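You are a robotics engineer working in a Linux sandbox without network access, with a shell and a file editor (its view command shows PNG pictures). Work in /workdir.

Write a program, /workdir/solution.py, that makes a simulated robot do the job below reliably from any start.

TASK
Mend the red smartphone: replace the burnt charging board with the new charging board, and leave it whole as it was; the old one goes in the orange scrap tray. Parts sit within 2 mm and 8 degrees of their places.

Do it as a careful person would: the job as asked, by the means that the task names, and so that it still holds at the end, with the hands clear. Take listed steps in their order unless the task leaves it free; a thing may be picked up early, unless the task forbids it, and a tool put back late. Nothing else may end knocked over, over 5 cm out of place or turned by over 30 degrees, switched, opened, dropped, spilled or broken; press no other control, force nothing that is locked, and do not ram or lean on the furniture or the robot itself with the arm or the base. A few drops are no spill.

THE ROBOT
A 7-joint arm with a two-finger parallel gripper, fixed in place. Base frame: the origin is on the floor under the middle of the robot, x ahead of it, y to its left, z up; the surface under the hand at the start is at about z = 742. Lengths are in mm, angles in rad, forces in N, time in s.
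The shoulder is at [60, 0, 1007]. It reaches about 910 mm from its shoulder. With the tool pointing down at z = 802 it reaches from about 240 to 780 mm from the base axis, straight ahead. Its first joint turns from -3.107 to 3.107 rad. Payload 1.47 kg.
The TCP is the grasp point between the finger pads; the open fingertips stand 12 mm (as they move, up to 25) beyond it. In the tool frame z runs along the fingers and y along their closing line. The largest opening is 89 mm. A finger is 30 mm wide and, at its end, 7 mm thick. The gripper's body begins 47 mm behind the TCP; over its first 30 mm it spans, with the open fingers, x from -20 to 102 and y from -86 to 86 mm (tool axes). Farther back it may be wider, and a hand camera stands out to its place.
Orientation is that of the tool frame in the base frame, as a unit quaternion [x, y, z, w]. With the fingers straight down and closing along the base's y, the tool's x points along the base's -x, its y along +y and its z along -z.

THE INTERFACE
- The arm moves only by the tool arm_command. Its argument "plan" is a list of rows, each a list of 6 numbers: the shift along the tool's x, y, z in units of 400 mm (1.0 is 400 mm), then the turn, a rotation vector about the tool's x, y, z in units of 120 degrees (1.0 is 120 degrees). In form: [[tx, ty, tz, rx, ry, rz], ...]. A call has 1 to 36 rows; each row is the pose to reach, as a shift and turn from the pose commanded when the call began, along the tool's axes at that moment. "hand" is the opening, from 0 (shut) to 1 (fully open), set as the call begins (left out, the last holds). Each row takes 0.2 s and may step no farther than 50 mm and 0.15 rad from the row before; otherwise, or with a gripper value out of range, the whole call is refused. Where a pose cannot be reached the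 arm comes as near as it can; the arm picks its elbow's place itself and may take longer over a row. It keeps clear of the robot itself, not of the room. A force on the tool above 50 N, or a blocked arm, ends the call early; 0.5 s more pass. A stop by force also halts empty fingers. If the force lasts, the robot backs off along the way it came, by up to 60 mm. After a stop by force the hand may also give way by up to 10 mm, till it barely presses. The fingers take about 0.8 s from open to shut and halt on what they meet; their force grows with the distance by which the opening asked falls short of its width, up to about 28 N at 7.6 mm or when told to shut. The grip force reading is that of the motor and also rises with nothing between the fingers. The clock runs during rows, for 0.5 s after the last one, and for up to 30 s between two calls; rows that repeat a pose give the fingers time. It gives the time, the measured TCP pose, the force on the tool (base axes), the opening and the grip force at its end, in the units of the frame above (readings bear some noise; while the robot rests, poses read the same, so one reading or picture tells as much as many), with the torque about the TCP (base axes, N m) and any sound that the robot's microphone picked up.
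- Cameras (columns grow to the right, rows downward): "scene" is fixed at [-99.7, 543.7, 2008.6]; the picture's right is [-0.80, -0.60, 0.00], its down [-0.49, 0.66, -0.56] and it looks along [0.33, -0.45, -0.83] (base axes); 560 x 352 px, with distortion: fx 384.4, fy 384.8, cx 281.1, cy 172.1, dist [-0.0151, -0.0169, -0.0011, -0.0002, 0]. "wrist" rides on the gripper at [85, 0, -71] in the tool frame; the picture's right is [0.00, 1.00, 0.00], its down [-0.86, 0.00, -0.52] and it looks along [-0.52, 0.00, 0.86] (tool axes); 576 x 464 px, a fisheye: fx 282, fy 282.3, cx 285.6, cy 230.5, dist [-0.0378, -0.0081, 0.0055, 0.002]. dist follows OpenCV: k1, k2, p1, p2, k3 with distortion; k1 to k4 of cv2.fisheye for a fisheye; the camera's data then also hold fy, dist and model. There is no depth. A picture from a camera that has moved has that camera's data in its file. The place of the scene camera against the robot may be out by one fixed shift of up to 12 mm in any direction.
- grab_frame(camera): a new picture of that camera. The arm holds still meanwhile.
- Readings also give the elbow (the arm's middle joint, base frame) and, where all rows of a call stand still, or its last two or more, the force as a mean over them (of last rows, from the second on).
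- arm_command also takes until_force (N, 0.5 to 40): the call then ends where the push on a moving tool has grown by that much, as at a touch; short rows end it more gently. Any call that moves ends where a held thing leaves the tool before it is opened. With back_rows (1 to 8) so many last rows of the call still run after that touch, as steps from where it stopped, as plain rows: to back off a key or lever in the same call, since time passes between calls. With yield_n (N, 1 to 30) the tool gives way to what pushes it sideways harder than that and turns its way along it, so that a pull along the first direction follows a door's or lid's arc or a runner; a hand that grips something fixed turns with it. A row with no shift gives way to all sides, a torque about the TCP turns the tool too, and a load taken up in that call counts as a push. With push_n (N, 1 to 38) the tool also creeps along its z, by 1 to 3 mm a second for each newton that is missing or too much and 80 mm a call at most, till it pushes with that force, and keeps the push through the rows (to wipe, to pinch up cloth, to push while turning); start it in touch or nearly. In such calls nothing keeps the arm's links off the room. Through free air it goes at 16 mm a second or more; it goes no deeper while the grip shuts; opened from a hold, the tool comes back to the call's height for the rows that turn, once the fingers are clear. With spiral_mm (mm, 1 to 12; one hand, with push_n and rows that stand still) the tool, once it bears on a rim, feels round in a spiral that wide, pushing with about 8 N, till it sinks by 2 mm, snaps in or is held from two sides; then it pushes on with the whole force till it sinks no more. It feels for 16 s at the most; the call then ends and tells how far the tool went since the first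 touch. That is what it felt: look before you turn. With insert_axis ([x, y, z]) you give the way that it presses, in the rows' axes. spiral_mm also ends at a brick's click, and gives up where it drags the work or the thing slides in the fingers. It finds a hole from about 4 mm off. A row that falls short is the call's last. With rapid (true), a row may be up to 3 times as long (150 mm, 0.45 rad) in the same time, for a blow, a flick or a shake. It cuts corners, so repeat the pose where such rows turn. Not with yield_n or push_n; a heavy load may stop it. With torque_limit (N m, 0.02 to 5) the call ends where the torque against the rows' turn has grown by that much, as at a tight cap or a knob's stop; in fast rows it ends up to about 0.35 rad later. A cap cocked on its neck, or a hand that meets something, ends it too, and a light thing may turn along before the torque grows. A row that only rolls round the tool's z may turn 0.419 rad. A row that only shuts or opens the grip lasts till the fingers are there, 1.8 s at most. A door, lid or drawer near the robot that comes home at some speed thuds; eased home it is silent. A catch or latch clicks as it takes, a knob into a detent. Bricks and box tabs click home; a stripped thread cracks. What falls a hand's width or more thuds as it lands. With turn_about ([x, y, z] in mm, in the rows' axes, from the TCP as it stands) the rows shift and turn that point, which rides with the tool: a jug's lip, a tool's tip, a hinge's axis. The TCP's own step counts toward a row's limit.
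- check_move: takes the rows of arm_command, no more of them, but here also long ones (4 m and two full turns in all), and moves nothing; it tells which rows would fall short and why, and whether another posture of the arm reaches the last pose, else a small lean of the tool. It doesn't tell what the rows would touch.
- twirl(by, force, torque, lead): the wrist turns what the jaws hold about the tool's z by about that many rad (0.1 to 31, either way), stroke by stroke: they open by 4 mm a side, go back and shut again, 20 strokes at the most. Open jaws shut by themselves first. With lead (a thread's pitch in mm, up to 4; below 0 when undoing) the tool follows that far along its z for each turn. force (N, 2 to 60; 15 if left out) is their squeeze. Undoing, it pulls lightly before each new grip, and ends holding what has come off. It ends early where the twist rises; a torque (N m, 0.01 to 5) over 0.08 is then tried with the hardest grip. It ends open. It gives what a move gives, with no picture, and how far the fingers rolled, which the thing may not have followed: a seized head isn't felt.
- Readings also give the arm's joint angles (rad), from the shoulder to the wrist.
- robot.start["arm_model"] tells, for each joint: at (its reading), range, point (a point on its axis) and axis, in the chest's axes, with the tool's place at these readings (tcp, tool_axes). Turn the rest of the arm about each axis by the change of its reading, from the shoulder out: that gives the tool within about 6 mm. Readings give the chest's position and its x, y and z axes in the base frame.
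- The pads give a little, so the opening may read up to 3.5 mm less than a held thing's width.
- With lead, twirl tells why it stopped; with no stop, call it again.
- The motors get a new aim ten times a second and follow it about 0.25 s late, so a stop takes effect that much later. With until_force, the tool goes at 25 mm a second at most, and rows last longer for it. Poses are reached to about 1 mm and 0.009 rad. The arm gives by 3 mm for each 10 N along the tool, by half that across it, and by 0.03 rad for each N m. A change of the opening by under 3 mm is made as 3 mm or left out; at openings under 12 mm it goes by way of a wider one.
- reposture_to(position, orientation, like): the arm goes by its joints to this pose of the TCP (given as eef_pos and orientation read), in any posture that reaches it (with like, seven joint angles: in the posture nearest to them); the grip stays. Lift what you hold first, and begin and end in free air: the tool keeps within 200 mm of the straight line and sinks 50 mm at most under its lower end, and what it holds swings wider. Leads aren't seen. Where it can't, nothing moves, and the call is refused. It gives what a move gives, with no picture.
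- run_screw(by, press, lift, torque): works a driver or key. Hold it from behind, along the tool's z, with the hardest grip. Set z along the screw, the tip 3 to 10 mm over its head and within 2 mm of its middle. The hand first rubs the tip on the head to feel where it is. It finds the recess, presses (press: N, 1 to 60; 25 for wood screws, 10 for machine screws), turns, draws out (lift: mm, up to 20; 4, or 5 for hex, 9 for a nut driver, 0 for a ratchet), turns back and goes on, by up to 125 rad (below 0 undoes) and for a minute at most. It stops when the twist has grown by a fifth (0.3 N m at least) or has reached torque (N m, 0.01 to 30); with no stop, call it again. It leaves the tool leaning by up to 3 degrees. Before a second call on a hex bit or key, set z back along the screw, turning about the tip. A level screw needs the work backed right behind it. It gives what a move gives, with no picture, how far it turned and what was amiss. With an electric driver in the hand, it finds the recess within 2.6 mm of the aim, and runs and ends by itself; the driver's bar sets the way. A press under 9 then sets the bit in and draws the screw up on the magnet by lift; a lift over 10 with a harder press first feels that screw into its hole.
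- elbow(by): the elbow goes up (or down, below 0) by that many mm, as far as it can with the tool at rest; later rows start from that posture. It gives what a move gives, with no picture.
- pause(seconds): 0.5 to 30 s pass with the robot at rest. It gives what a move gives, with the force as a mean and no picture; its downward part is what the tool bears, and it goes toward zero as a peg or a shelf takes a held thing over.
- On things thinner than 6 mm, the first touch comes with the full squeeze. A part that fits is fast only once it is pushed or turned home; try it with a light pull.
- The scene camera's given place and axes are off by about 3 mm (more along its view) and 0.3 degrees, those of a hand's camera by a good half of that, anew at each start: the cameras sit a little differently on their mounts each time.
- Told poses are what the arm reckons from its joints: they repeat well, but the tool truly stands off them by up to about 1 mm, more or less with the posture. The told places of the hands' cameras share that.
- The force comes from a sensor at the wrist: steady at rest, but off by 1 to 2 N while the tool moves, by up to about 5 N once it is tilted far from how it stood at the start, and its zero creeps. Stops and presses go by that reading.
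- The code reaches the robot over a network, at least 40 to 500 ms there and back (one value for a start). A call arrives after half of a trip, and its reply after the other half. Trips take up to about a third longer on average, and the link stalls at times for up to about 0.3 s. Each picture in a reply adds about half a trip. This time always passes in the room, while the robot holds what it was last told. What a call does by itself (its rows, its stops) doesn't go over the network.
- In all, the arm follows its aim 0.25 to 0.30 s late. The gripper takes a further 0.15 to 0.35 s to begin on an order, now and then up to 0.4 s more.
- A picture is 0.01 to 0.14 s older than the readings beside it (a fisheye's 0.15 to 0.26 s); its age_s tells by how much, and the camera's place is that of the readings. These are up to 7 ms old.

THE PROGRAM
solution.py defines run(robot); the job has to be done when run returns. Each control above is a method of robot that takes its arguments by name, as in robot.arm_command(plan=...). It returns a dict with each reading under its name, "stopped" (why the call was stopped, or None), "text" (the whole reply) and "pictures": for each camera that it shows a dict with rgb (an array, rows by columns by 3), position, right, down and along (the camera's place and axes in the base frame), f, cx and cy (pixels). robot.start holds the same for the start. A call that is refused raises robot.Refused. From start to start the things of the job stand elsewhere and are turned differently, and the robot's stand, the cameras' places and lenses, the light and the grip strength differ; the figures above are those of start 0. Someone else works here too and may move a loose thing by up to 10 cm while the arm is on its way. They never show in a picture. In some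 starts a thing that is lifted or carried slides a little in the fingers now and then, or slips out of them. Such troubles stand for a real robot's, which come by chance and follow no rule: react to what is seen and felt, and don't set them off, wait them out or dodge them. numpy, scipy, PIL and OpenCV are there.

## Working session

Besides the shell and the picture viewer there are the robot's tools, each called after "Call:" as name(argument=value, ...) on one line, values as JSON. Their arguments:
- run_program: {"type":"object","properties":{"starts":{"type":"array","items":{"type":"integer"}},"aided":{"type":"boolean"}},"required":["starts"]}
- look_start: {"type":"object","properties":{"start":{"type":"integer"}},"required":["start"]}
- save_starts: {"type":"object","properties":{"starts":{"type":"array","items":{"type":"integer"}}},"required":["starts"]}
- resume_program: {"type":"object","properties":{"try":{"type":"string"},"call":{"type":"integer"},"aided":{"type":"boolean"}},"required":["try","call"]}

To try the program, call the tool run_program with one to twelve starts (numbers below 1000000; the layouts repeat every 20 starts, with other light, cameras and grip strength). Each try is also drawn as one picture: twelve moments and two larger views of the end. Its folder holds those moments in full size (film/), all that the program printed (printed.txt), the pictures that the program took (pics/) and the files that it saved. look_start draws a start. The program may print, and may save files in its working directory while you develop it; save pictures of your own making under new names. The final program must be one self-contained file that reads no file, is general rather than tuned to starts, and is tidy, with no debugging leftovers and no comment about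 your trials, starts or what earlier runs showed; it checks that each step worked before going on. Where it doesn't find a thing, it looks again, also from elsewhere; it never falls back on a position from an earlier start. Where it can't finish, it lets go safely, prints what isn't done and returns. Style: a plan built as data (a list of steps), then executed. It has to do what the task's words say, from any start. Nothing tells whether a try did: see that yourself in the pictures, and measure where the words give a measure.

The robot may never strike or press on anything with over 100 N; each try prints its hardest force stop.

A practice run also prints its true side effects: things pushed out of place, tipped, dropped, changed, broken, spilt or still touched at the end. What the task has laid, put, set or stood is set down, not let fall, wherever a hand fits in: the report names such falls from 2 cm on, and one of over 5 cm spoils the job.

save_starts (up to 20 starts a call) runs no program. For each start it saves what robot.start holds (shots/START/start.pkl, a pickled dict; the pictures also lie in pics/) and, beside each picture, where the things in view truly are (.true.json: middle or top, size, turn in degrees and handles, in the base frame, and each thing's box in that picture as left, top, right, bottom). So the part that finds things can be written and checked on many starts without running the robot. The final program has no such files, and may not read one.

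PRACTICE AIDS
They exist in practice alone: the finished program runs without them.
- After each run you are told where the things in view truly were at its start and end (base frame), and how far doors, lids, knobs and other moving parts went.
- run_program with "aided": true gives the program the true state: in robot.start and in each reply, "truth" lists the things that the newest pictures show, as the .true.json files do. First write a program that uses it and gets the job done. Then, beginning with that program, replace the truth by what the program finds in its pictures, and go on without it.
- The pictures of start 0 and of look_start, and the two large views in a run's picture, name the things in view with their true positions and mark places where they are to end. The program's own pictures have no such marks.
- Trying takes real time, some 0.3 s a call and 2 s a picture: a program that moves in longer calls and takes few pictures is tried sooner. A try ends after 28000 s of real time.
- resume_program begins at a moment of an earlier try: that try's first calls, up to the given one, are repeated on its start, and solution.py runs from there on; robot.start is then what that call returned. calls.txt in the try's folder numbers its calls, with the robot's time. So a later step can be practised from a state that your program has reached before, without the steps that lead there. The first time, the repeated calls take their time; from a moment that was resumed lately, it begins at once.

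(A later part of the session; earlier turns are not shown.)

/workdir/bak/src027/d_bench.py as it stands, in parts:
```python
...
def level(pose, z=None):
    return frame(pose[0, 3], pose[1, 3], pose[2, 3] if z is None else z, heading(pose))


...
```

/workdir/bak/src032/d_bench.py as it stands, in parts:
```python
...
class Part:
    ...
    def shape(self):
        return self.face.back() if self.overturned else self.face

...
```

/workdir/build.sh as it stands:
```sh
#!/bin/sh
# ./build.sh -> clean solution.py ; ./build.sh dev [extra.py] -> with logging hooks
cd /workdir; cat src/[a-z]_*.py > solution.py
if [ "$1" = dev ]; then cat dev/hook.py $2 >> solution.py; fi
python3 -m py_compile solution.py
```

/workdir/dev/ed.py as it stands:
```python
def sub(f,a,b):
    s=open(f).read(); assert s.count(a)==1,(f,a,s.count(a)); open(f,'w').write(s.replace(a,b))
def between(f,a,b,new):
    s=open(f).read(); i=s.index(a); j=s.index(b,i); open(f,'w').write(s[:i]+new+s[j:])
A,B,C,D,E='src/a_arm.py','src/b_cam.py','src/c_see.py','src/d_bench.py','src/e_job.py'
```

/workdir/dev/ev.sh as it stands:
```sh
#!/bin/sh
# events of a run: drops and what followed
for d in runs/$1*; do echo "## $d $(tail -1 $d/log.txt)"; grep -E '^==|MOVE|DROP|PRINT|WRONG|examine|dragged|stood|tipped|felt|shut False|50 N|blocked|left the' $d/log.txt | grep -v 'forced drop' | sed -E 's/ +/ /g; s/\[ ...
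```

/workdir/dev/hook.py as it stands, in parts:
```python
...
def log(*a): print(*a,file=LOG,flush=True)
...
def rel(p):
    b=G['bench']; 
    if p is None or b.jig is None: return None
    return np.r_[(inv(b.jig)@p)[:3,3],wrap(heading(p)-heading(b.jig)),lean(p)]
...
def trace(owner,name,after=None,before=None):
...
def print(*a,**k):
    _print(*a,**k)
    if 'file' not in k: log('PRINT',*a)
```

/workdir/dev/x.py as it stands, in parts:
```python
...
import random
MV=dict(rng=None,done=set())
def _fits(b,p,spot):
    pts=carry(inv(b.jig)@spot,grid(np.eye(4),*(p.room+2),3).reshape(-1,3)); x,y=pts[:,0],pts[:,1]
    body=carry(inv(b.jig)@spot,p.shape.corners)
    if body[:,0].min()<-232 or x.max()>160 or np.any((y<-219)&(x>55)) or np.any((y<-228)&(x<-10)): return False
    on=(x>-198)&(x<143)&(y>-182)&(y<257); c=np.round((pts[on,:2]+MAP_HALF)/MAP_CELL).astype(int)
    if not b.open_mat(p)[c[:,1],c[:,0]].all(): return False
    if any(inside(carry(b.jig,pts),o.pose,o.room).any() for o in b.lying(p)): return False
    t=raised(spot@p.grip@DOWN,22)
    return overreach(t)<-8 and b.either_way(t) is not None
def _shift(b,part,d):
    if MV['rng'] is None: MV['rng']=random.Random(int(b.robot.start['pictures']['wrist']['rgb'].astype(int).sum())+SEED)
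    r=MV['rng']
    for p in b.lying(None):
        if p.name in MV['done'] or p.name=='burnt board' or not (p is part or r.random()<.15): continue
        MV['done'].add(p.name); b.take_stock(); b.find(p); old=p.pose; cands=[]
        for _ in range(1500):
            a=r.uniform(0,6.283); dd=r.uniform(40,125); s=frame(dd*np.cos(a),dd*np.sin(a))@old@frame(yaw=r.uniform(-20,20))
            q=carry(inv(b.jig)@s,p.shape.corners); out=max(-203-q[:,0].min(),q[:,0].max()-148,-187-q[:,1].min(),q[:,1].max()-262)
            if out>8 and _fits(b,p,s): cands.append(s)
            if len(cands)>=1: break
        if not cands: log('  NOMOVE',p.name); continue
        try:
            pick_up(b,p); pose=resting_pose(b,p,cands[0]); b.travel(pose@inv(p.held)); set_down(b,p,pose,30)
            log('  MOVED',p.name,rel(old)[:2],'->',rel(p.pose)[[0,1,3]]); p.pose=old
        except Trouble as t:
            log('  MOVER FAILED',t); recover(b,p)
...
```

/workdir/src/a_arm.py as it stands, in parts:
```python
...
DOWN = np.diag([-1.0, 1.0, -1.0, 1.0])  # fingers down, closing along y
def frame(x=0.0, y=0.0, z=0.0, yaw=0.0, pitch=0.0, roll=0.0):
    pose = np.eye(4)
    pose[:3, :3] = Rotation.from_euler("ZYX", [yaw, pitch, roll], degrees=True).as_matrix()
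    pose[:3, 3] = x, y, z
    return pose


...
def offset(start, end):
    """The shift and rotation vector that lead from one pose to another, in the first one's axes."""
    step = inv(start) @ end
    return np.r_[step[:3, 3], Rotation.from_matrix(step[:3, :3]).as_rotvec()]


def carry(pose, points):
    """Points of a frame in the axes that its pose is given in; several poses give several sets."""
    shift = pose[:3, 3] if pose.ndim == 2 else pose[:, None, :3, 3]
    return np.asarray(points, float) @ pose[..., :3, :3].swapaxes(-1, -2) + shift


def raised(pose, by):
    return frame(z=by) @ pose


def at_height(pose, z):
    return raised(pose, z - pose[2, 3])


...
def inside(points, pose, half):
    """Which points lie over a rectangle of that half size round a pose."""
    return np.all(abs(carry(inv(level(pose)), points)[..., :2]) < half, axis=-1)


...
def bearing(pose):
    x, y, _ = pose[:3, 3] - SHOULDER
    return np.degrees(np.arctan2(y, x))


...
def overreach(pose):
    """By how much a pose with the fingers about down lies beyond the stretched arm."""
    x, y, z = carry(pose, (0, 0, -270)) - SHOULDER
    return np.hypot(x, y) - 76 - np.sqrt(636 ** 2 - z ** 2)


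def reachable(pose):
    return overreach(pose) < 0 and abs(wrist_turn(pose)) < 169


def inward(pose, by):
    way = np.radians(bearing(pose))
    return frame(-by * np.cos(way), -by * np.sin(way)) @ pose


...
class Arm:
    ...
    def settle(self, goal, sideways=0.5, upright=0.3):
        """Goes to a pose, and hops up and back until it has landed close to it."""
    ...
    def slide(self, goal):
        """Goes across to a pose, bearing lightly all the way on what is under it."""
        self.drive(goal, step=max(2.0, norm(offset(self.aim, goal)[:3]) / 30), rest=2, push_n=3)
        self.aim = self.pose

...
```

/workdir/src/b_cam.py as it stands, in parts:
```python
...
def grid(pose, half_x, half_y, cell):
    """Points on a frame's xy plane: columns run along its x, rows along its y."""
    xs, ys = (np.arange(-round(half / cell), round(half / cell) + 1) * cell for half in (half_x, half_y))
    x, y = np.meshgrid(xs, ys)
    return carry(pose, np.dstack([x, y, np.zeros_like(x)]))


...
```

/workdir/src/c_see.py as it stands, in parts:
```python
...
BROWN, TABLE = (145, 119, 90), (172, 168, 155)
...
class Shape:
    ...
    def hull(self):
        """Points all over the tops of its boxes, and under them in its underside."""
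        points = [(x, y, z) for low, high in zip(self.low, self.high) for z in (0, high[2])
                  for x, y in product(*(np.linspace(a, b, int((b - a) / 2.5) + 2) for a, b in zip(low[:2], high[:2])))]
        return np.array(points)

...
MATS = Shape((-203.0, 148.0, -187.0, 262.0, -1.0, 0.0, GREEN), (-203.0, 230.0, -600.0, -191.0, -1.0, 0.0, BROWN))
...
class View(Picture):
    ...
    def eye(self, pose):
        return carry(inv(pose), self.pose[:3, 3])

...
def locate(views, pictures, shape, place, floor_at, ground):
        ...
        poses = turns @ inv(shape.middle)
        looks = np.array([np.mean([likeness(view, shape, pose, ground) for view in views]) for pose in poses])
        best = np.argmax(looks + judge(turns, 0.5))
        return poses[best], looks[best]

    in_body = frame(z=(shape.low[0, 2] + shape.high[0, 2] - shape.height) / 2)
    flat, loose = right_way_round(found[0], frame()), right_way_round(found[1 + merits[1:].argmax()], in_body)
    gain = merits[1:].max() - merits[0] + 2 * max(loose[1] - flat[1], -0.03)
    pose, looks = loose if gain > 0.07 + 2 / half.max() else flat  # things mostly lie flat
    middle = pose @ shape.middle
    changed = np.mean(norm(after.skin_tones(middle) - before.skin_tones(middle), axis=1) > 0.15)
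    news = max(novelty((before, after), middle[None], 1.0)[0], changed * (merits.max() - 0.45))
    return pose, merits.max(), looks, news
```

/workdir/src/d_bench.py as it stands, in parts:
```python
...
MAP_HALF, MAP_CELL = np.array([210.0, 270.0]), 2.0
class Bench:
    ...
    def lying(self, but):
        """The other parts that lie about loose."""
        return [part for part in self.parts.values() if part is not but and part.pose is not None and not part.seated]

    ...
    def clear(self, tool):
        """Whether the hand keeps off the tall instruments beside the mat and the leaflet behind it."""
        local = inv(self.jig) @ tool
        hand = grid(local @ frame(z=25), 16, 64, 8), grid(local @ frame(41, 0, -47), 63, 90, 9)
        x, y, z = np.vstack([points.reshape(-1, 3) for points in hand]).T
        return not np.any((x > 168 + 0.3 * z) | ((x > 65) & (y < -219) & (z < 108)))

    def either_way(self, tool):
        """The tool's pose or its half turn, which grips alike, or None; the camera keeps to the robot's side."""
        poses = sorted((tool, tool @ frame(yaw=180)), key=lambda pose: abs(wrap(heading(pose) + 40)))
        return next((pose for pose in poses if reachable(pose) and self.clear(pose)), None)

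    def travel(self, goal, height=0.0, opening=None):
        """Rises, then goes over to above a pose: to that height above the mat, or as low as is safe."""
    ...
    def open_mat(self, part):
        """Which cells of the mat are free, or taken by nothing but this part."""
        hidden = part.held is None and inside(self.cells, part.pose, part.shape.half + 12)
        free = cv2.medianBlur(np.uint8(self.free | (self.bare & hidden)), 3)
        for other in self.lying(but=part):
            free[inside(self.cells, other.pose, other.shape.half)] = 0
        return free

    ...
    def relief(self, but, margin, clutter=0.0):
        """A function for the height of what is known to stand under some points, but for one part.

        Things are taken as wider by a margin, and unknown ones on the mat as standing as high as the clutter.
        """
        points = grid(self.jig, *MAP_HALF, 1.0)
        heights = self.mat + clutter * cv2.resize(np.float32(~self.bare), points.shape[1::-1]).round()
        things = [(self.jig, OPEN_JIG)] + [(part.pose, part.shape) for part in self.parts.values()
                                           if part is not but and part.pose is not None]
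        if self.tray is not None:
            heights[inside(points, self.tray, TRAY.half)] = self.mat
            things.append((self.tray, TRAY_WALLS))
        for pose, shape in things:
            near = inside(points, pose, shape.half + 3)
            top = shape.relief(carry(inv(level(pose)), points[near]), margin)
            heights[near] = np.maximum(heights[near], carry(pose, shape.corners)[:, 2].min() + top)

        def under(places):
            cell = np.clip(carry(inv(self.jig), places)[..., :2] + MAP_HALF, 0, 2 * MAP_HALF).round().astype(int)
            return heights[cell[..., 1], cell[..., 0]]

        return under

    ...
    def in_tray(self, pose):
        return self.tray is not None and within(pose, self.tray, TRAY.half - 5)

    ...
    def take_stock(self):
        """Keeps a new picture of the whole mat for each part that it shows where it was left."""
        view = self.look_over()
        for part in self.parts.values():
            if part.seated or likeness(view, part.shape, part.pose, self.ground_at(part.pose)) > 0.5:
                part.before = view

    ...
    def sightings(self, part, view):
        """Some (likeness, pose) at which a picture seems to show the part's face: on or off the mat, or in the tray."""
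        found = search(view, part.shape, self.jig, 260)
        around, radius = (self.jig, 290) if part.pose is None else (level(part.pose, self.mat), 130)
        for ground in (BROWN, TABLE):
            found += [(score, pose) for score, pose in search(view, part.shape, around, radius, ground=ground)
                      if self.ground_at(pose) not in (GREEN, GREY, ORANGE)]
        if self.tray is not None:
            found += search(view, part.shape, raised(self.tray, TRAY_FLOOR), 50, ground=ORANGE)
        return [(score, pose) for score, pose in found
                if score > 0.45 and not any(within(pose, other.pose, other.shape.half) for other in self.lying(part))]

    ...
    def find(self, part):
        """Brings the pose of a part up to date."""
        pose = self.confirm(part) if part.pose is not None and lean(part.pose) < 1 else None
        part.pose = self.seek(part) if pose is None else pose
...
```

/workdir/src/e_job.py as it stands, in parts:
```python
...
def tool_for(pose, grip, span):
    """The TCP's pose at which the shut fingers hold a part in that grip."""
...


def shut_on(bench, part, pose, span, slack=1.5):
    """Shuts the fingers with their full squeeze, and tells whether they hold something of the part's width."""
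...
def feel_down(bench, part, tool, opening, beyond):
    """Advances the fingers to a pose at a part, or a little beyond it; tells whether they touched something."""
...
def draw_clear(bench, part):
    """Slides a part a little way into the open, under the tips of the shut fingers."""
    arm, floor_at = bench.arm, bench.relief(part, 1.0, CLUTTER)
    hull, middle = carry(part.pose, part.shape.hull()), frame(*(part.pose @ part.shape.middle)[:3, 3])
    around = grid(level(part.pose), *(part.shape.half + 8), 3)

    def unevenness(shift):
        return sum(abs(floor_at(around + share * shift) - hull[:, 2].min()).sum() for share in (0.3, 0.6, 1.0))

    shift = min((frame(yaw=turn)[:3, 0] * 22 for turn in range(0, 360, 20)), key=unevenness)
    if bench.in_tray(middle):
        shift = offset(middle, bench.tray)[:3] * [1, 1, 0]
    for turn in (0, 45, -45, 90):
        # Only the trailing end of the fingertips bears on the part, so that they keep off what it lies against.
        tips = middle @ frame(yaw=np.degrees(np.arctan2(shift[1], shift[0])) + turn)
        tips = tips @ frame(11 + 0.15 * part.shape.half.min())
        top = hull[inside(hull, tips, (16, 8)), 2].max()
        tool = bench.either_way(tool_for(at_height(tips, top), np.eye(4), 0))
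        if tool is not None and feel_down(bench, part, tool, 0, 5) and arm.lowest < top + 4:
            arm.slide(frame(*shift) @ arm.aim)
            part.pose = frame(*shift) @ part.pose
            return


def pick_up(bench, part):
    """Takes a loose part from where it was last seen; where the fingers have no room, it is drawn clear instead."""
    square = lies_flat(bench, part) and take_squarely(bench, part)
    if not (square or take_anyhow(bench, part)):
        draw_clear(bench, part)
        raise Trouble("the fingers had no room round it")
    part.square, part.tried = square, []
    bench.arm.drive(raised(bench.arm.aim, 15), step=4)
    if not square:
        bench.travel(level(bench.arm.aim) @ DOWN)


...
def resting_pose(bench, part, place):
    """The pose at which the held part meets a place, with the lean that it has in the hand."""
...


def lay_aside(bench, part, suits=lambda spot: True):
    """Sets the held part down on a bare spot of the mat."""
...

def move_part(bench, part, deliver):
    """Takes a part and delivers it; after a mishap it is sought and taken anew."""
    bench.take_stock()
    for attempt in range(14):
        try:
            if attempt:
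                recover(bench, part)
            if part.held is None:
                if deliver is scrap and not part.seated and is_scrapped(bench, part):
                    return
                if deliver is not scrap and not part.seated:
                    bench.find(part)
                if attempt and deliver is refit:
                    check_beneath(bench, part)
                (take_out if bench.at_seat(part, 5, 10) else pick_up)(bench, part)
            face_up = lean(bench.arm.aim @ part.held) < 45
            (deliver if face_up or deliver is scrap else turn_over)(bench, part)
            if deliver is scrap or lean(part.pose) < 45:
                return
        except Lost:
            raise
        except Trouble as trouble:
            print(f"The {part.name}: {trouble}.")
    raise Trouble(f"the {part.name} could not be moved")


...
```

View /workdir/view/a.png

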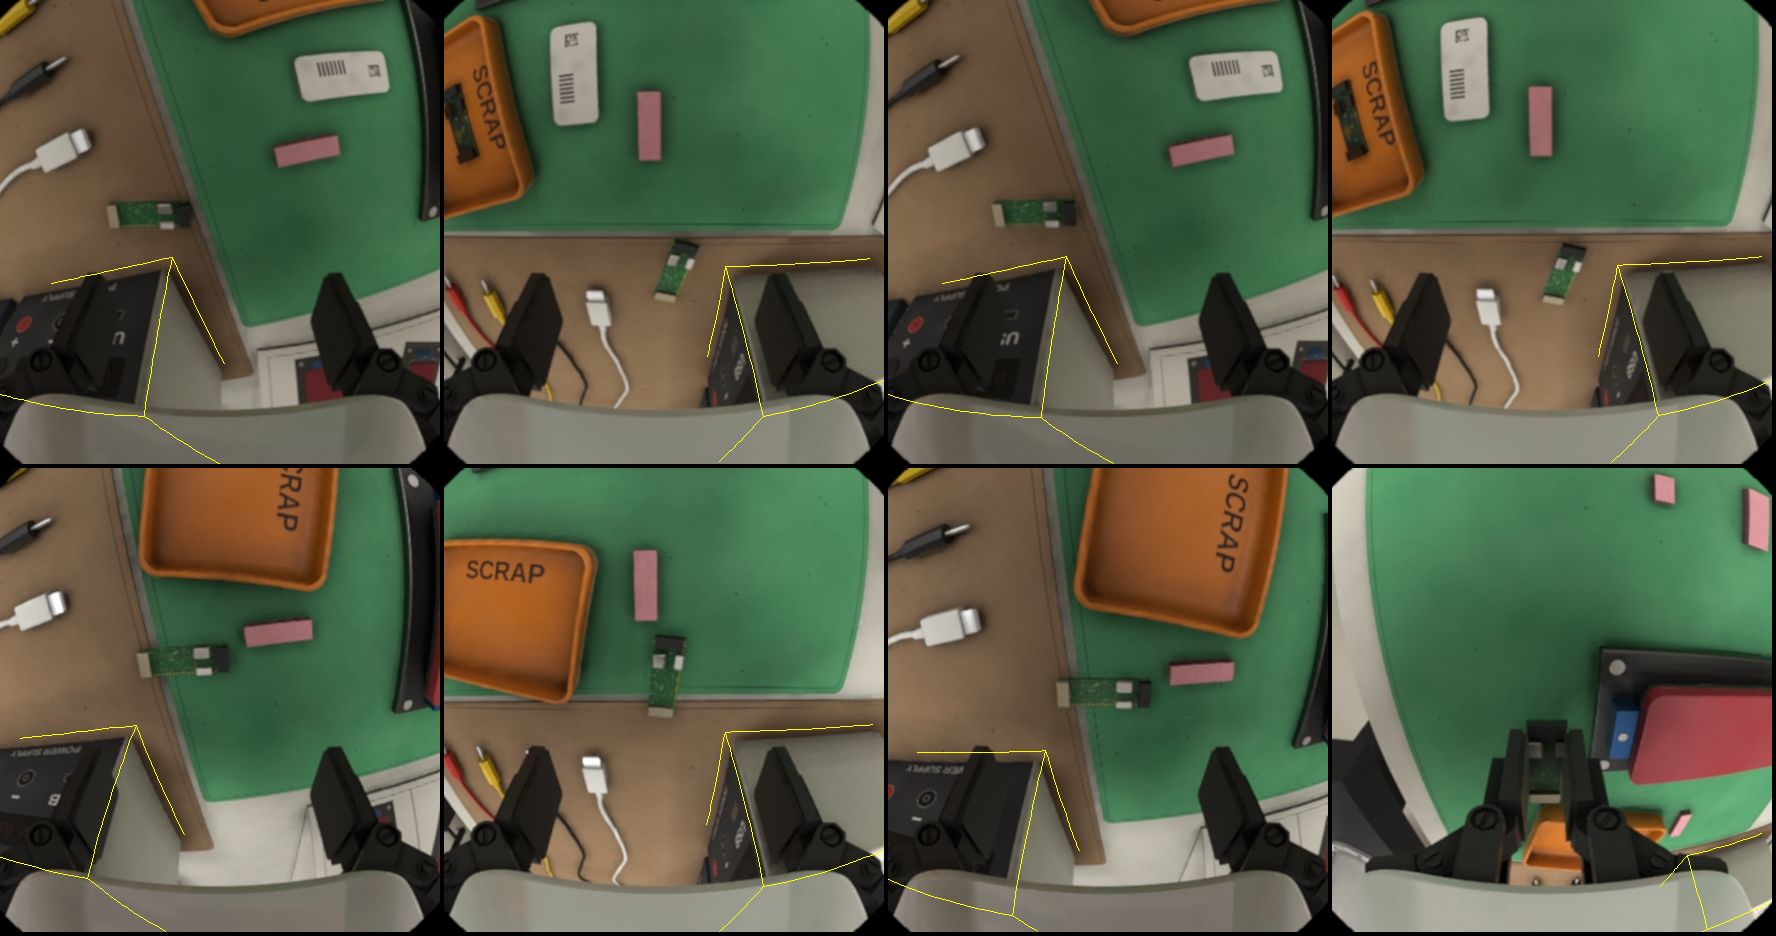

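```bash
cd /workdir && cat runs/03[5-7]*/log.txt runs/040*/log.txt | grep -A1 "felt [0-9]* .* 0\.  \] 1" | grep "shut True" | awk '{print $NF}' | python3 -c "
import sys,numpy as np
a=np.array([float(x) for x in sys.stdin]); print(len(a),np.percentile(a,[0,2,10,50,90,95,98]), np.sort(a)[-25:])"
python3 - <<'E'
exec(open('dev/ed.py').read())
sub(D,'''        around, radius = (self.jig, 290) if part.pose is None else (level(part.pose, self.mat), 130)
        for ground in (BROWN, TABLE):
''','''        around, radius = (self.jig, 290) if part.pose is None else (level(part.pose, self.mat), 130)
        for ground in (BROWN, TABLE) if part.pose is not None or found[0][0] < 0.65 else ():
''')
sub(D,'''        heights = self.mat + clutter * cv2.resize(np.float32(~self.bare), points.shape[1::-1]).round()
''','''        unknown = cv2.resize(np.float32(~self.bare), points.shape[1::-1]).round()
        heights = self.mat + clutter * unknown * np.isfinite(MATS.relief(carry(inv(self.jig), points), -4.0))
''')
sub(D,"and unknown ones on the mat as standing","and unknown ones on the mats as standing")
sub(C,'''    pose, looks = loose if gain > 0.07 + 2 / half.max() else flat  # things mostly lie flat
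''','''    alike = norm(offset(flat[0], loose[0])[:3]) < 4 and norm(offset(flat[0], loose[0])[3:]) < 0.1
    pose, looks = loose if gain > 0.07 + 2 / half.max() and not alike else flat  # things mostly lie flat
''')
sub(E,'''        return False
    arm.settle(raised(tool, rise))
    if not shut_on(bench, part, raised(part.pose, rise), part.span):''','''        return False
    rise = min(rise, 0.5)  # any higher, the fingers might ride up over the part
    arm.settle(raised(tool, rise))
    if not shut_on(bench, part, raised(part.pose, rise), part.span):''')
between(E,'''    shift = min((frame(yaw=turn)[:3, 0] * 22''','''def pick_up(''','''    far = overreach(raised(middle @ DOWN, 25)) > -12
    turns = bearing(middle) + (np.arange(140, 221, 20) if far else np.arange(0, 360, 20))
    shift = min((frame(yaw=turn)[:3, 0] * 22 for turn in turns), key=unevenness)
    if bench.in_tray(middle):
        shift = offset(middle, bench.tray)[:3] * [1, 1, 0]
    # Only one end of the fingertips bears on the part, so that they keep off what it lies against.
    way = np.degrees(np.arctan2(shift[1], shift[0]))
    holds = [frame(yaw=way + turn) @ frame(11 + 0.15 * part.shape.half.min()) for turn in (0, 45, -45, 90)]
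    holds += [frame(yaw=bearing(middle) + 180, pitch=25) @ frame(-15)]  # leaning, the hand reaches farther
    for hold in holds:
        top = hull[inside(hull, middle @ hold, (16, 8)), 2].max()
        tool = bench.either_way(tool_for(at_height(middle, top), hold, 0))
        if tool is not None and feel_down(bench, part, tool, 0, 5) and arm.lowest < top + 4:
            arm.slide(frame(*shift) @ arm.aim)
            part.pose = frame(*shift) @ part.pose
            return


''')
sub(E,'"""Slides a part a little way into the open, under','"""Slides a part a little way into the open or into reach, under')
# harness
f='dev/mover.py'
sub(f,"if any(inside(carry(b.jig,pts),o.pose,o.room).any() for o in b.lying(p)): return False","if any(inside(carry(b.jig,pts),MV['at'].get(o.name,o.pose),o.room).any() for o in b.lying(p)): return False")
sub(f,"MV=dict(rng=None,done=set())","MV=dict(rng=None,done=set(),at={})")
sub(f,"pick_up(b,p); pose=resting_pose(b,p,cands[0]); b.travel","pick_up(b,p); pose=resting_pose(b,p,cands[0])\n            if not (b.clear(pose@inv(p.held)) and reachable(pose@inv(p.held))): lay_aside(b,p); continue\n            b.travel")
sub(f,"rel(p.pose)[[0,1,3]]); p.pose=old","rel(p.pose)[[0,1,3]]); MV['at'][p.name]=p.pose; p.pose=old")
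sub(f,"        for _ in range(1500):","""        far=overreach(raised(level(old)@DOWN,27))
        if far>-75 and all(_lane(b,p,inward(old,-k)) for k in range(10,int(-far)+41,10)):
            hold=frame(yaw=bearing(old)+180,pitch=25)@frame(-15); mid=frame(*(old@p.shape.middle)[:3,3]); hull=carry(old,p.shape.hull())
            tool=tool_for(at_height(mid,hull[inside(hull,mid@hold,(16,8)),2].max()),hold,0); by=-far+r.uniform(10,35)
            if b.clear(inward(tool,-by)):
                feel_down(b,p,tool,0,5); b.arm.slide(inward(b.arm.aim,-by)); b.travel(b.arm.aim); b.travel(level(b.arm.aim)@DOWN)
                MV['at'][p.name]=inward(old,-by); log('  MOVED FAR',p.name,rel(old)[:2],'->',rel(MV['at'][p.name])[:2]); continue
        for _ in range(1500):""")
sub(f,"def _shift(","""def _lane(b,p,spot):
    pts=carry(inv(b.jig)@spot,grid(np.eye(4),*(p.shape.half+3),3).reshape(-1,3)); x,y=pts[:,0],pts[:,1]
    if x.max()>165 or y.min()<-215: return False
    on=(x>-198)&(x<143)&(y>-182)&(y<257); c=np.round((pts[on,:2]+MAP_HALF)/MAP_CELL).astype(int)
    return b.open_mat(p)[c[:,1],c[:,0]].all() and not any(inside(carry(b.jig,pts),MV['at'].get(o.name,o.pose),o.shape.half).any() for o in b.lying(p))
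def _shift(""")
E
sed -n '/def either_way/,/^$/p' src/d_bench.py; (cat dev/mover.py; echo "SEED=2") > dev/x.py; ./build.sh dev dev/x.py; awk 'length>120' src/*.py; cd dev; RUNS="034 035 036 037" timeout 570 python3 t_ex.py 2>&1 | tail -20
```

```text
174 [-0.58   -0.4362 -0.257  -0.03    0.197   0.28    0.3316] [0.16 0.16 0.16 0.17 0.18 0.19 0.19 0.2  0.21 0.23 0.23 0.25 0.26 0.26
 0.27 0.28 0.28 0.28 0.29 0.3  0.31 0.35 0.67 0.92 3.6 ]
    def either_way(self, tool):
        """The tool's pose or its half turn, which grips alike, or None; the camera keeps to the robot's side."""
        poses = sorted((tool, tool @ frame(yaw=180)), key=lambda pose: abs(wrap(heading(pose) + 40)))
        return next((pose for pose in poses if reachable(pose) and self.clear(pose)), None)
```

```bash
cd /workdir/dev && nproc && (RUNS="035 036" nohup python3 t_ex.py > /tmp/t_ex.out 2>&1 &)
```

```text
2
```

Call:
run_program(starts=[326,327,332,305,301,311], aided=true)

```text
start 326: the program ran to its end; ended at 976 s after 465 calls; force stops 0; side effects: none; picture: runs/041_start326/film.png
truly, at the start (base frame, mm): new charging board middle [496.0, 310.0, 744.0], turned -127.0 degrees; battery cover middle [570.0, 450.0, 769.0], turned -90.0 degrees; orange scrap tray top [434.0, 506.0, 746.0], turned 100.0 degrees; black plug middle [496.0, 194.0, 748.0], turned 0.0 degrees; yellow plug middle [448.0, 194.0, 748.0], turned 0.0 degrees; white plug middle [544.0, 192.0, 746.0], turned 0.0 degrees; red plug middle [400.0, 194.0, 748.0], turned 0.0 degrees
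truly, at the end (base frame, mm): battery cover middle [570.0, 450.0, 769.0], turned -90.0 degrees; burnt charging board middle [433.0, 511.0, 748.0], turned -76.0 degrees; orange scrap tray top [434.0, 506.0, 746.0], turned 100.0 degrees; scrap tray middle [434.0, 506.0, 752.0], turned 100.0 degrees; yellow plug middle [448.0, 194.0, 748.0], turned 0.0 degrees; red plug middle [400.0, 194.0, 748.0], turned 0.0 degrees; black plug middle [496.0, 194.0, 748.0], turned 0.0 degrees; white plug middle [544.0, 192.0, 746.0], turned 0.0 degrees; leaflet middle [871.0, 485.0, 873.0], turned -84.0 degrees
The burnt board: it slipped out of the fingers.
The battery: it slipped out of the fingers.
The battery: it has to be taken anew.
The phone is whole again with the new charging board, and the burnt one lies in the scrap tray.

start 327: the program ran to its end; ended at 919 s after 464 calls; force stops 0; side effects: none; picture: runs/041_start327/film.png
truly, at the start (base frame, mm): new charging board middle [663.0, 246.0, 744.0], turned -105.0 degrees; battery cover middle [620.0, 400.0, 769.0], turned -90.0 degrees; orange scrap tray top [554.0, 269.0, 746.0], turned -99.0 degrees; red plug middle [450.0, 144.0, 748.0], turned 0.0 degrees; yellow plug middle [498.0, 144.0, 748.0], turned 0.0 degrees; black plug middle [546.0, 144.0, 748.0], turned 0.0 degrees; white plug middle [594.0, 142.0, 746.0], turned 0.0 degrees; scrap tray middle [554.0, 269.0, 752.0], turned -99.0 degrees
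truly, at the end (base frame, mm): battery cover middle [620.0, 400.0, 769.0], turned -90.0 degrees; burnt charging board middle [554.0, 271.0, 748.0], turned -99.0 degrees; orange scrap tray top [554.0, 269.0, 746.0], turned -99.0 degrees; scrap tray middle [554.0, 269.0, 752.0], turned -99.0 degrees; black plug middle [546.0, 144.0, 748.0], turned 0.0 degrees; white plug middle [594.0, 142.0, 746.0], turned 0.0 degrees; yellow plug middle [498.0, 144.0, 748.0], turned 0.0 degrees; red plug middle [450.0, 144.0, 748.0], turned 0.0 degrees; leaflet middle [889.0, 557.0, 873.0], turned -87.0 degrees
The speaker: it slipped out of the fingers.
The speaker: it has to be taken anew.
The phone is whole again with the new charging board, and the burnt one lies in the scrap tray.

start 332: the program ran to its end; ended at 825 s after 442 calls; force stops 0; side effects: none; picture: runs/041_start332/film.png
truly, at the start (base frame, mm): new charging board middle [551.0, 340.0, 744.0], turned -114.0 degrees; battery cover middle [570.0, 450.0, 769.0], turned -90.0 degrees; orange scrap tray top [465.0, 332.0, 746.0], turned -90.0 degrees; yellow plug middle [448.0, 194.0, 748.0], turned 0.0 degrees; black plug middle [496.0, 194.0, 748.0], turned 0.0 degrees; red plug middle [400.0, 194.0, 748.0], turned 0.0 degrees; white plug middle [544.0, 192.0, 746.0], turned 0.0 degrees
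truly, at the end (base frame, mm): battery cover middle [570.0, 450.0, 769.0], turned -90.0 degrees; burnt charging board middle [464.0, 331.0, 748.0], turned -90.0 degrees; orange scrap tray top [465.0, 332.0, 746.0], turned -90.0 degrees; scrap tray middle [465.0, 332.0, 752.0], turned -90.0 degrees; black plug middle [496.0, 194.0, 748.0], turned 0.0 degrees; yellow plug middle [448.0, 194.0, 748.0], turned 0.0 degrees; white plug middle [544.0, 192.0, 746.0], turned 0.0 degrees; red plug middle [400.0, 194.0, 748.0], turned 0.0 degrees; leaflet middle [872.0, 465.0, 873.0], turned -100.0 degrees
The bottom cover: it has to be taken anew.
The phone is whole again with the new charging board, and the burnt one lies in the scrap tray.

start 305: the program ran to its end; ended at 799 s after 407 calls; force stops 0; side effects: none; picture: runs/041_start305/film.png
truly, at the start (base frame, mm): new charging board middle [542.0, 169.0, 744.0], turned -103.0 degrees; battery cover middle [570.0, 350.0, 769.0], turned -90.0 degrees; orange scrap tray top [465.0, 232.0, 746.0], turned -90.0 degrees; scrap tray middle [465.0, 232.0, 752.0], turned -90.0 degrees; black plug middle [496.0, 94.0, 748.0], turned 0.0 degrees; yellow plug middle [448.0, 94.0, 748.0], turned 0.0 degrees; red plug middle [400.0, 94.0, 748.0], turned 0.0 degrees; white plug middle [544.0, 92.0, 746.0], turned 0.0 degrees
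truly, at the end (base frame, mm): battery cover middle [570.0, 350.0, 769.0], turned -90.0 degrees; burnt charging board middle [464.0, 230.0, 748.0], turned -90.0 degrees; orange scrap tray top [465.0, 232.0, 746.0], turned -90.0 degrees; scrap tray middle [465.0, 232.0, 752.0], turned -90.0 degrees; black plug middle [496.0, 94.0, 748.0], turned 0.0 degrees; yellow plug middle [448.0, 94.0, 748.0], turned 0.0 degrees; white plug middle [544.0, 92.0, 746.0], turned 0.0 degrees; red plug middle [400.0, 94.0, 748.0], turned 0.0 degrees; leaflet middle [844.0, 443.0, 873.0], turned -88.0 degrees
The phone is whole again with the new charging board, and the burnt one lies in the scrap tray.

start 301: the program ran to its end; ended at 860 s after 486 calls; force stops 0; side effects: none; picture: runs/041_start301/film.png
truly, at the start (base frame, mm): new charging board middle [495.0, 122.0, 744.0], turned -96.0 degrees; battery cover middle [470.0, 300.0, 769.0], turned -90.0 degrees; orange scrap tray top [400.0, 168.0, 746.0], turned -14.0 degrees; white plug middle [444.0, 42.0, 746.0], turned 0.0 degrees; black plug middle [396.0, 44.0, 748.0], turned 0.0 degrees; yellow plug middle [348.0, 44.0, 748.0], turned 0.0 degrees; red plug middle [300.0, 44.0, 748.0], turned 0.0 degrees; scrap tray middle [400.0, 168.0, 752.0], turned -14.0 degrees; wiring chart middle [826.0, -170.0, 873.0], turned -90.0 degrees
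truly, at the end (base frame, mm): battery cover middle [470.0, 300.0, 769.0], turned -90.0 degrees; burnt charging board middle [400.0, 168.0, 748.0], turned 165.0 degrees; orange scrap tray top [400.0, 168.0, 746.0], turned -14.0 degrees; scrap tray middle [400.0, 168.0, 752.0], turned -14.0 degrees; black plug middle [396.0, 44.0, 748.0], turned 0.0 degrees; yellow plug middle [348.0, 44.0, 748.0], turned 0.0 degrees; white plug middle [444.0, 42.0, 746.0], turned 0.0 degrees; red plug middle [300.0, 44.0, 748.0], turned 0.0 degrees; leaflet middle [745.0, 404.0, 873.0], turned -92.0 degrees
The new board: it has to be taken anew.
The battery cover: it does not sit in its place.
The battery cover: it has to be taken anew.
The phone is whole again with the new charging board, and the burnt one lies in the scrap tray.

start 311: the program ran to its end; ended at 858 s after 410 calls; force stops 0; side effects: none; picture: runs/041_start311/film.png
truly, at the start (base frame, mm): new charging board middle [468.0, 189.0, 744.0], turned -84.0 degrees; battery cover middle [470.0, 300.0, 769.0], turned -90.0 degrees; orange scrap tray top [365.0, 182.0, 746.0], turned -90.0 degrees; scrap tray middle [365.0, 182.0, 752.0], turned -90.0 degrees
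truly, at the end (base frame, mm): battery cover middle [470.0, 300.0, 769.0], turned -90.0 degrees; burnt charging board middle [363.0, 180.0, 748.0], turned -90.0 degrees; orange scrap tray top [365.0, 182.0, 746.0], turned -90.0 degrees; scrap tray middle [365.0, 182.0, 752.0], turned -90.0 degrees; black plug middle [396.0, 44.0, 748.0], turned 0.0 degrees; yellow plug middle [348.0, 44.0, 748.0], turned 0.0 degrees; red plug middle [300.0, 44.0, 748.0], turned 0.0 degrees; white plug middle [444.0, 42.0, 746.0], turned 0.0 degrees; leaflet middle [746.0, 325.0, 873.0], turned -95.0 degrees
The phone is whole again with the new charging board, and the burnt one lies in the scrap tray.
```

```bash
cd /workdir && cat /tmp/t_ex.out; dev/ev.sh 041 | cut -c1-150 | grep -v "^$"; grep -A32 "== battery cover refit" runs/041_start301/log.txt | cut -c1-130
```

```text
BAD 45 6139/48 new board z7 t166->180 e[ 1 -1  0] yaw0 trust1.02
BAD 46 6139/53 new board z5 t174->180 e[1 0 2] yaw1 trust1.13
54 bad 2
## runs/041_start301 end calls 486 t 860.2 cpu 162
 ex11 81 [58 76 0] [26 -176 2 -5 0] T [26 -177 2] -6 0
 ex13 0 [47 6 0] [138 235 2 179 180] T [26 -177 2] -6 0
 ex15 0 [66 38 0] [-194 -164 2 -179 180] T [26 -177 2] -6 0 f55:46 f22:1
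== bottom cover lay_aside MOVED battery cover [-129 89] -> [-148 187 5] f59:-14 MOVED bottom cover [-153 -5] -> [-212 8 -12]
== new board refit> anew. f55:-21 f55:-23 MOVED battery [74 -93] -> [122 -78 -0] NOMOVE speaker
== battery refit
 ex62 155 [133 75 76] [126 -79 2 -2 0] T [122 -80 2] -1 0 f55:-22
== bottom cover refit
 ex69 146 [134 41 45] [-212 9 2 -12 0] T [-212 12 1] -13 2 f59:-17
== battery cover refit
 ex76 125 [100 83 107] [-147 186 4 4 0] T [-146 188 4] 5 0 f65:-30> it does not sit in its place.> anew. f65:-27
== burnt board scrapOK
## runs/041_start305 end calls 407 t 799.4 cpu 189
 ex11 90 [68 72 0] [-27 -180 2 -12 0] T [-27 -181 2] -13 0
 ex13 0 [7 0 0] [134 217 2 179 180] T [-27 -181 2] -13 0
 ex15 0 [5 0 0] [135 232 2 5 180] T [-27 -181 2] -13 0
== speaker lay_aside MOVED battery cover [-137 13] -> [-196 38 -93] f55:-21 MOVED battery [-111 129] -> [-187 174 9] f55:-18 MOVED new board [-27 -180
== new board refit
 ex44 145 [118 89 99] [15 -232 2 -12 0] T [17 -233 2] -13 0 f55:-9 NOMOVE speaker
== battery refit
 ex57 166 [143 73 95] [-182 174 2 9 0] T [-187 174 2] 10 0 f55:-18 f59:-13 MOVED bottom cover [-32 -89] -> [-17 -169 7]
== bottom cover refit
 ex66 174 [151 75 119] [-18 -169 2 7 0] T [-17 -170 2] 8 0 f59:-14
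== battery cover refit
 ex73 121 [96 81 40] [-196 37 4 -93 0] T [-196 38 4] -93 0 f65:-28
== burnt board scrapOK
## runs/041_start311 end calls 410 t 858.3 cpu 162
 ex11 91 [70 71 0] [-1 -111 2 5 0] T [-2 -111 2] 6 0
== burnt board scrap MOVED speaker [50 -78] -> [20 -190 -0] f55:47 f22:3 MOVED new board [-1 -111] -> [-27 -170 -14]
== new board refit
 ex38 111 [88 78 51] [-26 -170 2 -15 0] T [-27 -171 2] -15 0 f55:-21
== speaker refit
 ex45 42 [21 68 0] [-53 124 1 -0 0] T [20 -190 2] -1 0
 ex47 124 [101 75 48] [21 -189 1 -0 0] T [20 -190 2] -1 0 f19:-3 NOMOVE bottom cover f55:-21 MOVED battery [-109 129] -> [-110 240 -15]
== battery refit
 ex58 158 [135 74 120] [-106 239 2 -15 0] T [-110 241 2] -15 0 f55:-24
== bottom cover refit MOVED battery cover [-137 12] -> [-187 109 87]
== battery cover refit
 ex71 119 [94 83 66] [-187 109 4 87 0] T [-187 110 4] 87 0 f65:-31
== burnt board scrapOK
## runs/041_start326 end calls 465 t 975.7 cpu 200
 ex11 91 [65 87 0] [-73 -140 2 -36 0] T [-74 -140 2] -37 0
 ex13 90 [64 86 0] [-73 -140 2 -36 0] T [-74 -140 2] -37 0
== battery lay_aside MOVED battery cover [-130 -98] -> [-163 -127 74] f55:-22 MOVED battery [73 -93] -> [19 -188 -8]
== burnt board scrap ! call 180 [] left the> it slipped out of the fingers. f59:-18 MOVED bottom cover [-13 -94] -> [-39 -181 -9] f55:-23 MOVED new bo
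== new board refit
 ex44 120 [98 74 73] [-102 -178 2 -25 0] T [-103 -178 2] -26 0 f55:-23 f0:2 MOVED FAR speaker [-41 77] -> [-20 100]
== speaker refit confirm 50 None None T [-27 94 2] 0 0
 ex53 147 [119 92 92] [-26 93 1 1 0] T [-27 94 2] 0 0 f19:-4
== battery refit
 ex60 160 [141 63 102] [23 -189 2 -9 0] T [19 -189 2] -9 0 f55:-22 ! call 331 [] left the> it slipped out of the fingers.
 ex64 179 [156 76 118] [7 -140 9 -10 11] T [3 -139 8] -11 12 f59:0> anew. f55:-23
== bottom cover refit
 ex74 175 [155 67 117] [-40 -182 2 -9 0] T [-41 -182 2] -10 0 f59:-17
== battery cover refit
 ex81 128 [103 83 59] [-164 -128 4 73 0] T [-165 -127 4] 74 0 f65:-27
== burnt board scrapOK
## runs/041_start327 end calls 464 t 919.2 cpu 178
 ex11 82 [56 87 0] [42 -154 2 -14 0] T [43 -155 2] -15 0
== battery lay_aside
 ex27 87 [63 78 21] [-199 28 4 92 0] T [-200 27 4] 92 0
 ex29 0 [5 25 -1] [270 -17 10 -15 6] T [-200 27 4] 92 0 f65:-29 MOVED battery cover [-199 28] -> [-192 67 95] f55:-22 ! call 141 [] left the MOVER FAI
== burnt board scrap MOVER FAILED it slipped out of the fingers
== new board refit MOVED bottom cover [-140 -113] -> [-201 -141 8]
== speaker refit
 ex51 147 [119 93 83] [-101 21 1 59 0] T [-102 21 2] 59 0 f19:-3> it slipped out of the fingers. f20:2> anew. f19:-2 f55:-22 MOVED battery [-114 121] 
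== battery refit
 ex66 169 [146 77 126] [-174 185 2 2 0] T [-180 184 2] 3 0 f55:-25
== bottom cover refit
 ex73 151 [134 57 113] [-201 -141 2 8 0] T [-202 -143 2] 8 0 f59:-16
== battery cover refit
 ex80 118 [93 83 42] [-192 67 4 95 0] T [-193 67 4] 96 0 f65:-28
== burnt board scrapOK
## runs/041_start332 end calls 442 t 824.6 cpu 164
 ex11 86 [60 86 0] [-19 -110 2 -23 0] T [-19 -110 2] -24 0
 ex13 87 [61 84 0] [-19 -110 2 -23 0] T [-19 -110 2] -24 0
== burnt board scrap MOVED new board [-18 -109] -> [24 -224 -7]
== new board refit
 ex38 145 [118 89 65] [24 -223 2 -6 0] T [24 -224 2] -7 0 f55:-10 NOMOVE speaker
== speaker refit MOVED battery [69 -93] -> [-3 -185 -13]
== battery refit confirm 50 None None T [-4 -185 2] -13 0
 ex53 156 [139 56 91] [0 -186 2 -13 0] T [-4 -185 2] -13 0 f55:-23 f59:-18 shut False w 46 off [-0 0 -0 0 0 0] F [-0 0 1] z -0.15 MOVER FAILED the fin
== bottom cover refit
 ex62 183 [156 89 115] [-106 144 2 2 0] T [-106 145 2] 2 0 f30:33 f61:34 f61:-2> anew. f59:-13 f65:-30 MOVED battery cover [-138 13] -> [-178 0 72]
== battery cover refit
 ex75 80 [55 84 9] [-177 -0 4 72 0] T [-178 1 4] 73 0
 ex77 47 [24 75 -3] [-178 0 4 72 0] T [-178 1 4] 73 0 f65:-31
== burnt board scrapOK
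== battery cover refit call 401 t 716.8 pic 71
  confirm 73 None None truth [-146.  188.    4.] 5.0 0
  examine 76 125 [100, 83, 107] [-145.92  185.78    4.34] -> [-147.74  186.4     4.02    4.76    0.  ] truth [-146.  188.    4.] 5
  felt 65 [-147.74  186.4     4.76    0.  ] 1 -30
  shut True w 60.1 off [-0.23  0.14  0.26  0.23  0.01 -0.05] F [0.03 0.15 0.21] z -0.31
  hold 77 -0.35 truth [ 1.  1. 36.] -1.0 0 [ 0.08  0.37 31.79 -0.12  0.16]
      [0.03 0.42 1.69] [0.46 0.11 4.26]
  sunk True
      [0.13 0.42 1.59] [-1.2  -1.31  8.37]
      [0.23 0.42 1.39] [-1.44 -1.41 11.27]
    ! call 426 ['heard: snap'] None w 60.1 [-1.6, -0.5, 14.2]
      [0.23 0.42 0.69] [-1.35 -0.61 13.71]
      [0.23 0.42 0.69] [ 0.7  0.6 -0.2]
  -> True
  confirm 78 [ 3.03  0.66 23.   -0.64  0.  ] [ 3.03  0.66 -0.64] truth [ 1.  1. 28.] -1.0 1
PRINT The battery cover: it does not sit in its place.
  confirm 79 [ 2.74  0.67 23.   -0.74  0.  ] [-0.29  0.   -0.09] truth [ 1.  1. 28.] -1.0 1
  shut True w 60.3 off [ 0.08 -0.23 -0.23  0.23 -0.12 -0.39] F [0.08 0.08 0.64] z 23.0
    ! call 442 ['heard: pop'] None w 60.3 [0.3, 0.3, 0.0]
  down True [-138.     -2.      0.15  -90.      0.18]
  confirm 81 [-138.2    -0.18    0.    -89.89    0.  ] [-2.33  0.07 -0.12] truth [-137.    2.    4.] -90.0 0
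PRINT The battery cover: it has to be taken anew.
  confirm 82 [-138.07   -0.45    0.    -89.96    0.  ] [ 0.27  0.13 -0.06] truth [-137.    2.    4.] -90.0 0
  felt 65 [-138.07   -0.45  -89.96    0.  ] 1 -27
  shut True w 60.1 off [ 0.18  0.13 -0.07 -0.08  0.24 -0.  ] F [0.34 0.22 0.5 ] z 0.17
  hold 83 -0.15 truth [ 0.  0. 36.] 0.0 0 [ 0.09  0.02 31.97  0.11  0.11]
      [0.63 0.42 1.47] [-0.04  0.19  5.59]
  sunk True
      [0.83 0.42 1.47] [-0.29  0.11  8.81]
    ! call 473 ['heard: snap'] None w 60.1 [0.2, 0.0, 10.8]
      [0.63 0.82 0.27] [-0.27 -0.8  11.06]
      [0.73 0.82 0.27] [-0.8 -0.5  2.7]
  -> True
```

```bash
cd /workdir && mkdir -p bak/src041 && cp src/* bak/src041/ && cat > dev/far.py <<'E'


# ---- practice only: the robot pushes a lying part out of upright reach, and forgets it
import random
def _lane(b,p,spot):
    pts=carry(inv(b.jig)@spot,grid(np.eye(4),*(p.shape.half+6),3).reshape(-1,3)); x,y=pts[:,0],pts[:,1]
    if x.max()>165 or y.min()<-200: return False
    on=(x>-198)&(x<143)&(y>-182)&(y<257); c=np.round((pts[on,:2]+MAP_HALF)/MAP_CELL).astype(int)
    return b.open_mat(p)[c[:,1],c[:,0]].all()
def _far(b,p,d):
    if d is not refit: return
    r=random.Random(len(p.name)+int(b.jig[1,3]))
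    out=lambda s:-overreach(raised(level(s)@DOWN,27))
    try:
        b.find(p); pick_up(b,p)
        lay_aside(b,p,lambda s:out(s)<50 and all(_lane(b,p,inward(s,-k)) for k in range(10,int(out(s))+51,10)))
        b.take_stock(); old=p.pose
        hold=frame(yaw=bearing(old)+180,pitch=25)@frame(-15); mid=frame(*(old@p.shape.middle)[:3,3]); hull=carry(old,p.shape.hull())
        tool=tool_for(at_height(mid,hull[inside(hull,mid@hold,(16,8)),2].max()),hold,0); by=out(old)+r.uniform(25,50)
        if b.clear(inward(tool,-by)):
            feel_down(b,p,tool,0,5); b.arm.slide(inward(b.arm.aim,-by)); b.travel(b.arm.aim); b.travel(level(b.arm.aim)@DOWN)
            log('  MOVED FAR',p.name,rel(old)[:2],'->',rel(inward(old,-by))[:2],int(by-out(old)))
    except Trouble as t:
        log('  MOVER FAILED',t)
trace(g_,'move_part',before=_far)
E
./build.sh dev dev/far.py
```

```text
(no output)
```

Call:
run_program(starts=[347,346,352], aided=true)

```text
start 347: the program ran to its end; ended at 958 s after 484 calls; force stops 0; side effects: none; picture: runs/042_start347/film.png
truly, at the start (base frame, mm): new charging board middle [663.0, 246.0, 744.0], turned -105.0 degrees; battery cover middle [620.0, 400.0, 769.0], turned -90.0 degrees; orange scrap tray top [554.0, 269.0, 746.0], turned -99.0 degrees; red plug middle [450.0, 144.0, 748.0], turned 0.0 degrees; yellow plug middle [498.0, 144.0, 748.0], turned 0.0 degrees; scrap tray middle [554.0, 269.0, 752.0], turned -99.0 degrees; black plug middle [546.0, 144.0, 748.0], turned 0.0 degrees; white plug middle [594.0, 142.0, 746.0], turned 0.0 degrees
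truly, at the end (base frame, mm): battery cover middle [620.0, 400.0, 769.0], turned -90.0 degrees; burnt charging board middle [555.0, 272.0, 748.0], turned -99.0 degrees; orange scrap tray top [554.0, 269.0, 746.0], turned -99.0 degrees; scrap tray middle [554.0, 269.0, 752.0], turned -99.0 degrees; black plug middle [546.0, 144.0, 748.0], turned 0.0 degrees; white plug middle [594.0, 142.0, 746.0], turned 0.0 degrees; yellow plug middle [498.0, 144.0, 748.0], turned 0.0 degrees; red plug middle [450.0, 144.0, 748.0], turned 0.0 degrees; leaflet middle [889.0, 557.0, 873.0], turned -87.0 degrees
The battery: it has to be taken anew.
The battery cover: it has to be taken anew.
The phone is whole again with the new charging board, and the burnt one lies in the scrap tray.

start 346: the program ran to its end; ended at 1629 s after 733 calls; force stops 1, the hardest at 50 N; side effects: none; picture: runs/042_start346/film.png
truly, at the start (base frame, mm): new charging board middle [496.0, 310.0, 744.0], turned -127.0 degrees; battery cover middle [570.0, 450.0, 769.0], turned -90.0 degrees; orange scrap tray top [434.0, 506.0, 746.0], turned 100.0 degrees; scrap tray middle [434.0, 506.0, 752.0], turned 100.0 degrees; red plug middle [400.0, 194.0, 748.0], turned 0.0 degrees; yellow plug middle [448.0, 194.0, 748.0], turned 0.0 degrees; black plug middle [496.0, 194.0, 748.0], turned 0.0 degrees; white plug middle [544.0, 192.0, 746.0], turned 0.0 degrees
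truly, at the end (base frame, mm): battery cover middle [570.0, 450.0, 769.0], turned -90.0 degrees; burnt charging board middle [432.0, 508.0, 748.0], turned -80.0 degrees; orange scrap tray top [434.0, 506.0, 746.0], turned 100.0 degrees; scrap tray middle [434.0, 506.0, 752.0], turned 100.0 degrees; yellow plug middle [448.0, 194.0, 748.0], turned 0.0 degrees; red plug middle [400.0, 194.0, 748.0], turned 0.0 degrees; black plug middle [496.0, 194.0, 748.0], turned 0.0 degrees; white plug middle [544.0, 192.0, 746.0], turned 0.0 degrees; leaflet middle [871.0, 485.0, 873.0], turned -84.0 degrees
The new board: it has to be taken anew.
The new board: it has to be taken anew.
The new board: it slipped out of the fingers.
The new board: it has to be taken anew.
The new board: it slipped out of the fingers.
The new board: it has to be taken anew.
The speaker: the fingers had no room round it.
The battery: it has to be taken anew.
The battery: it slipped out of the fingers.
The battery: it has to be taken anew.
The bottom cover: the fingers missed it.
The bottom cover: it has to be taken anew.
The battery cover: it has to be taken anew.
The battery cover: it has to be taken anew.
The phone is whole again with the new charging board, and the burnt one lies in the scrap tray.

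start 352: the program ran to its end; ended at 1451 s after 684 calls; force stops 0; side effects: none; picture: runs/042_start352/film.png
truly, at the start (base frame, mm): new charging board middle [551.0, 340.0, 744.0], turned -114.0 degrees; battery cover middle [570.0, 450.0, 769.0], turned -90.0 degrees; orange scrap tray top [465.0, 332.0, 746.0], turned -90.0 degrees; yellow plug middle [448.0, 194.0, 748.0], turned 0.0 degrees; black plug middle [496.0, 194.0, 748.0], turned 0.0 degrees; red plug middle [400.0, 194.0, 748.0], turned 0.0 degrees; white plug middle [544.0, 192.0, 746.0], turned 0.0 degrees; scrap tray middle [465.0, 332.0, 752.0], turned -90.0 degrees
truly, at the end (base frame, mm): battery cover middle [570.0, 450.0, 769.0], turned -90.0 degrees; burnt charging board middle [463.0, 334.0, 748.0], turned -90.0 degrees; orange scrap tray top [465.0, 331.0, 746.0], turned -90.0 degrees; scrap tray middle [465.0, 331.0, 752.0], turned -90.0 degrees; black plug middle [496.0, 194.0, 748.0], turned 0.0 degrees; yellow plug middle [448.0, 194.0, 748.0], turned 0.0 degrees; red plug middle [400.0, 194.0, 748.0], turned 0.0 degrees; white plug middle [544.0, 192.0, 746.0], turned 0.0 degrees; leaflet middle [872.0, 465.0, 873.0], turned -100.0 degrees
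The speaker: it slipped out of the fingers.
The speaker: the fingers had no room round it.
The new board: it has to be taken anew.
The new board: it has to be taken anew.
The battery: it has to be taken anew.
The bottom cover: it has to be taken anew.
The battery cover: it has to be taken anew.
The battery cover: it has to be taken anew.
The battery cover: it has to be taken anew.
The phone is whole again with the new charging board, and the burnt one lies in the scrap tray.
```

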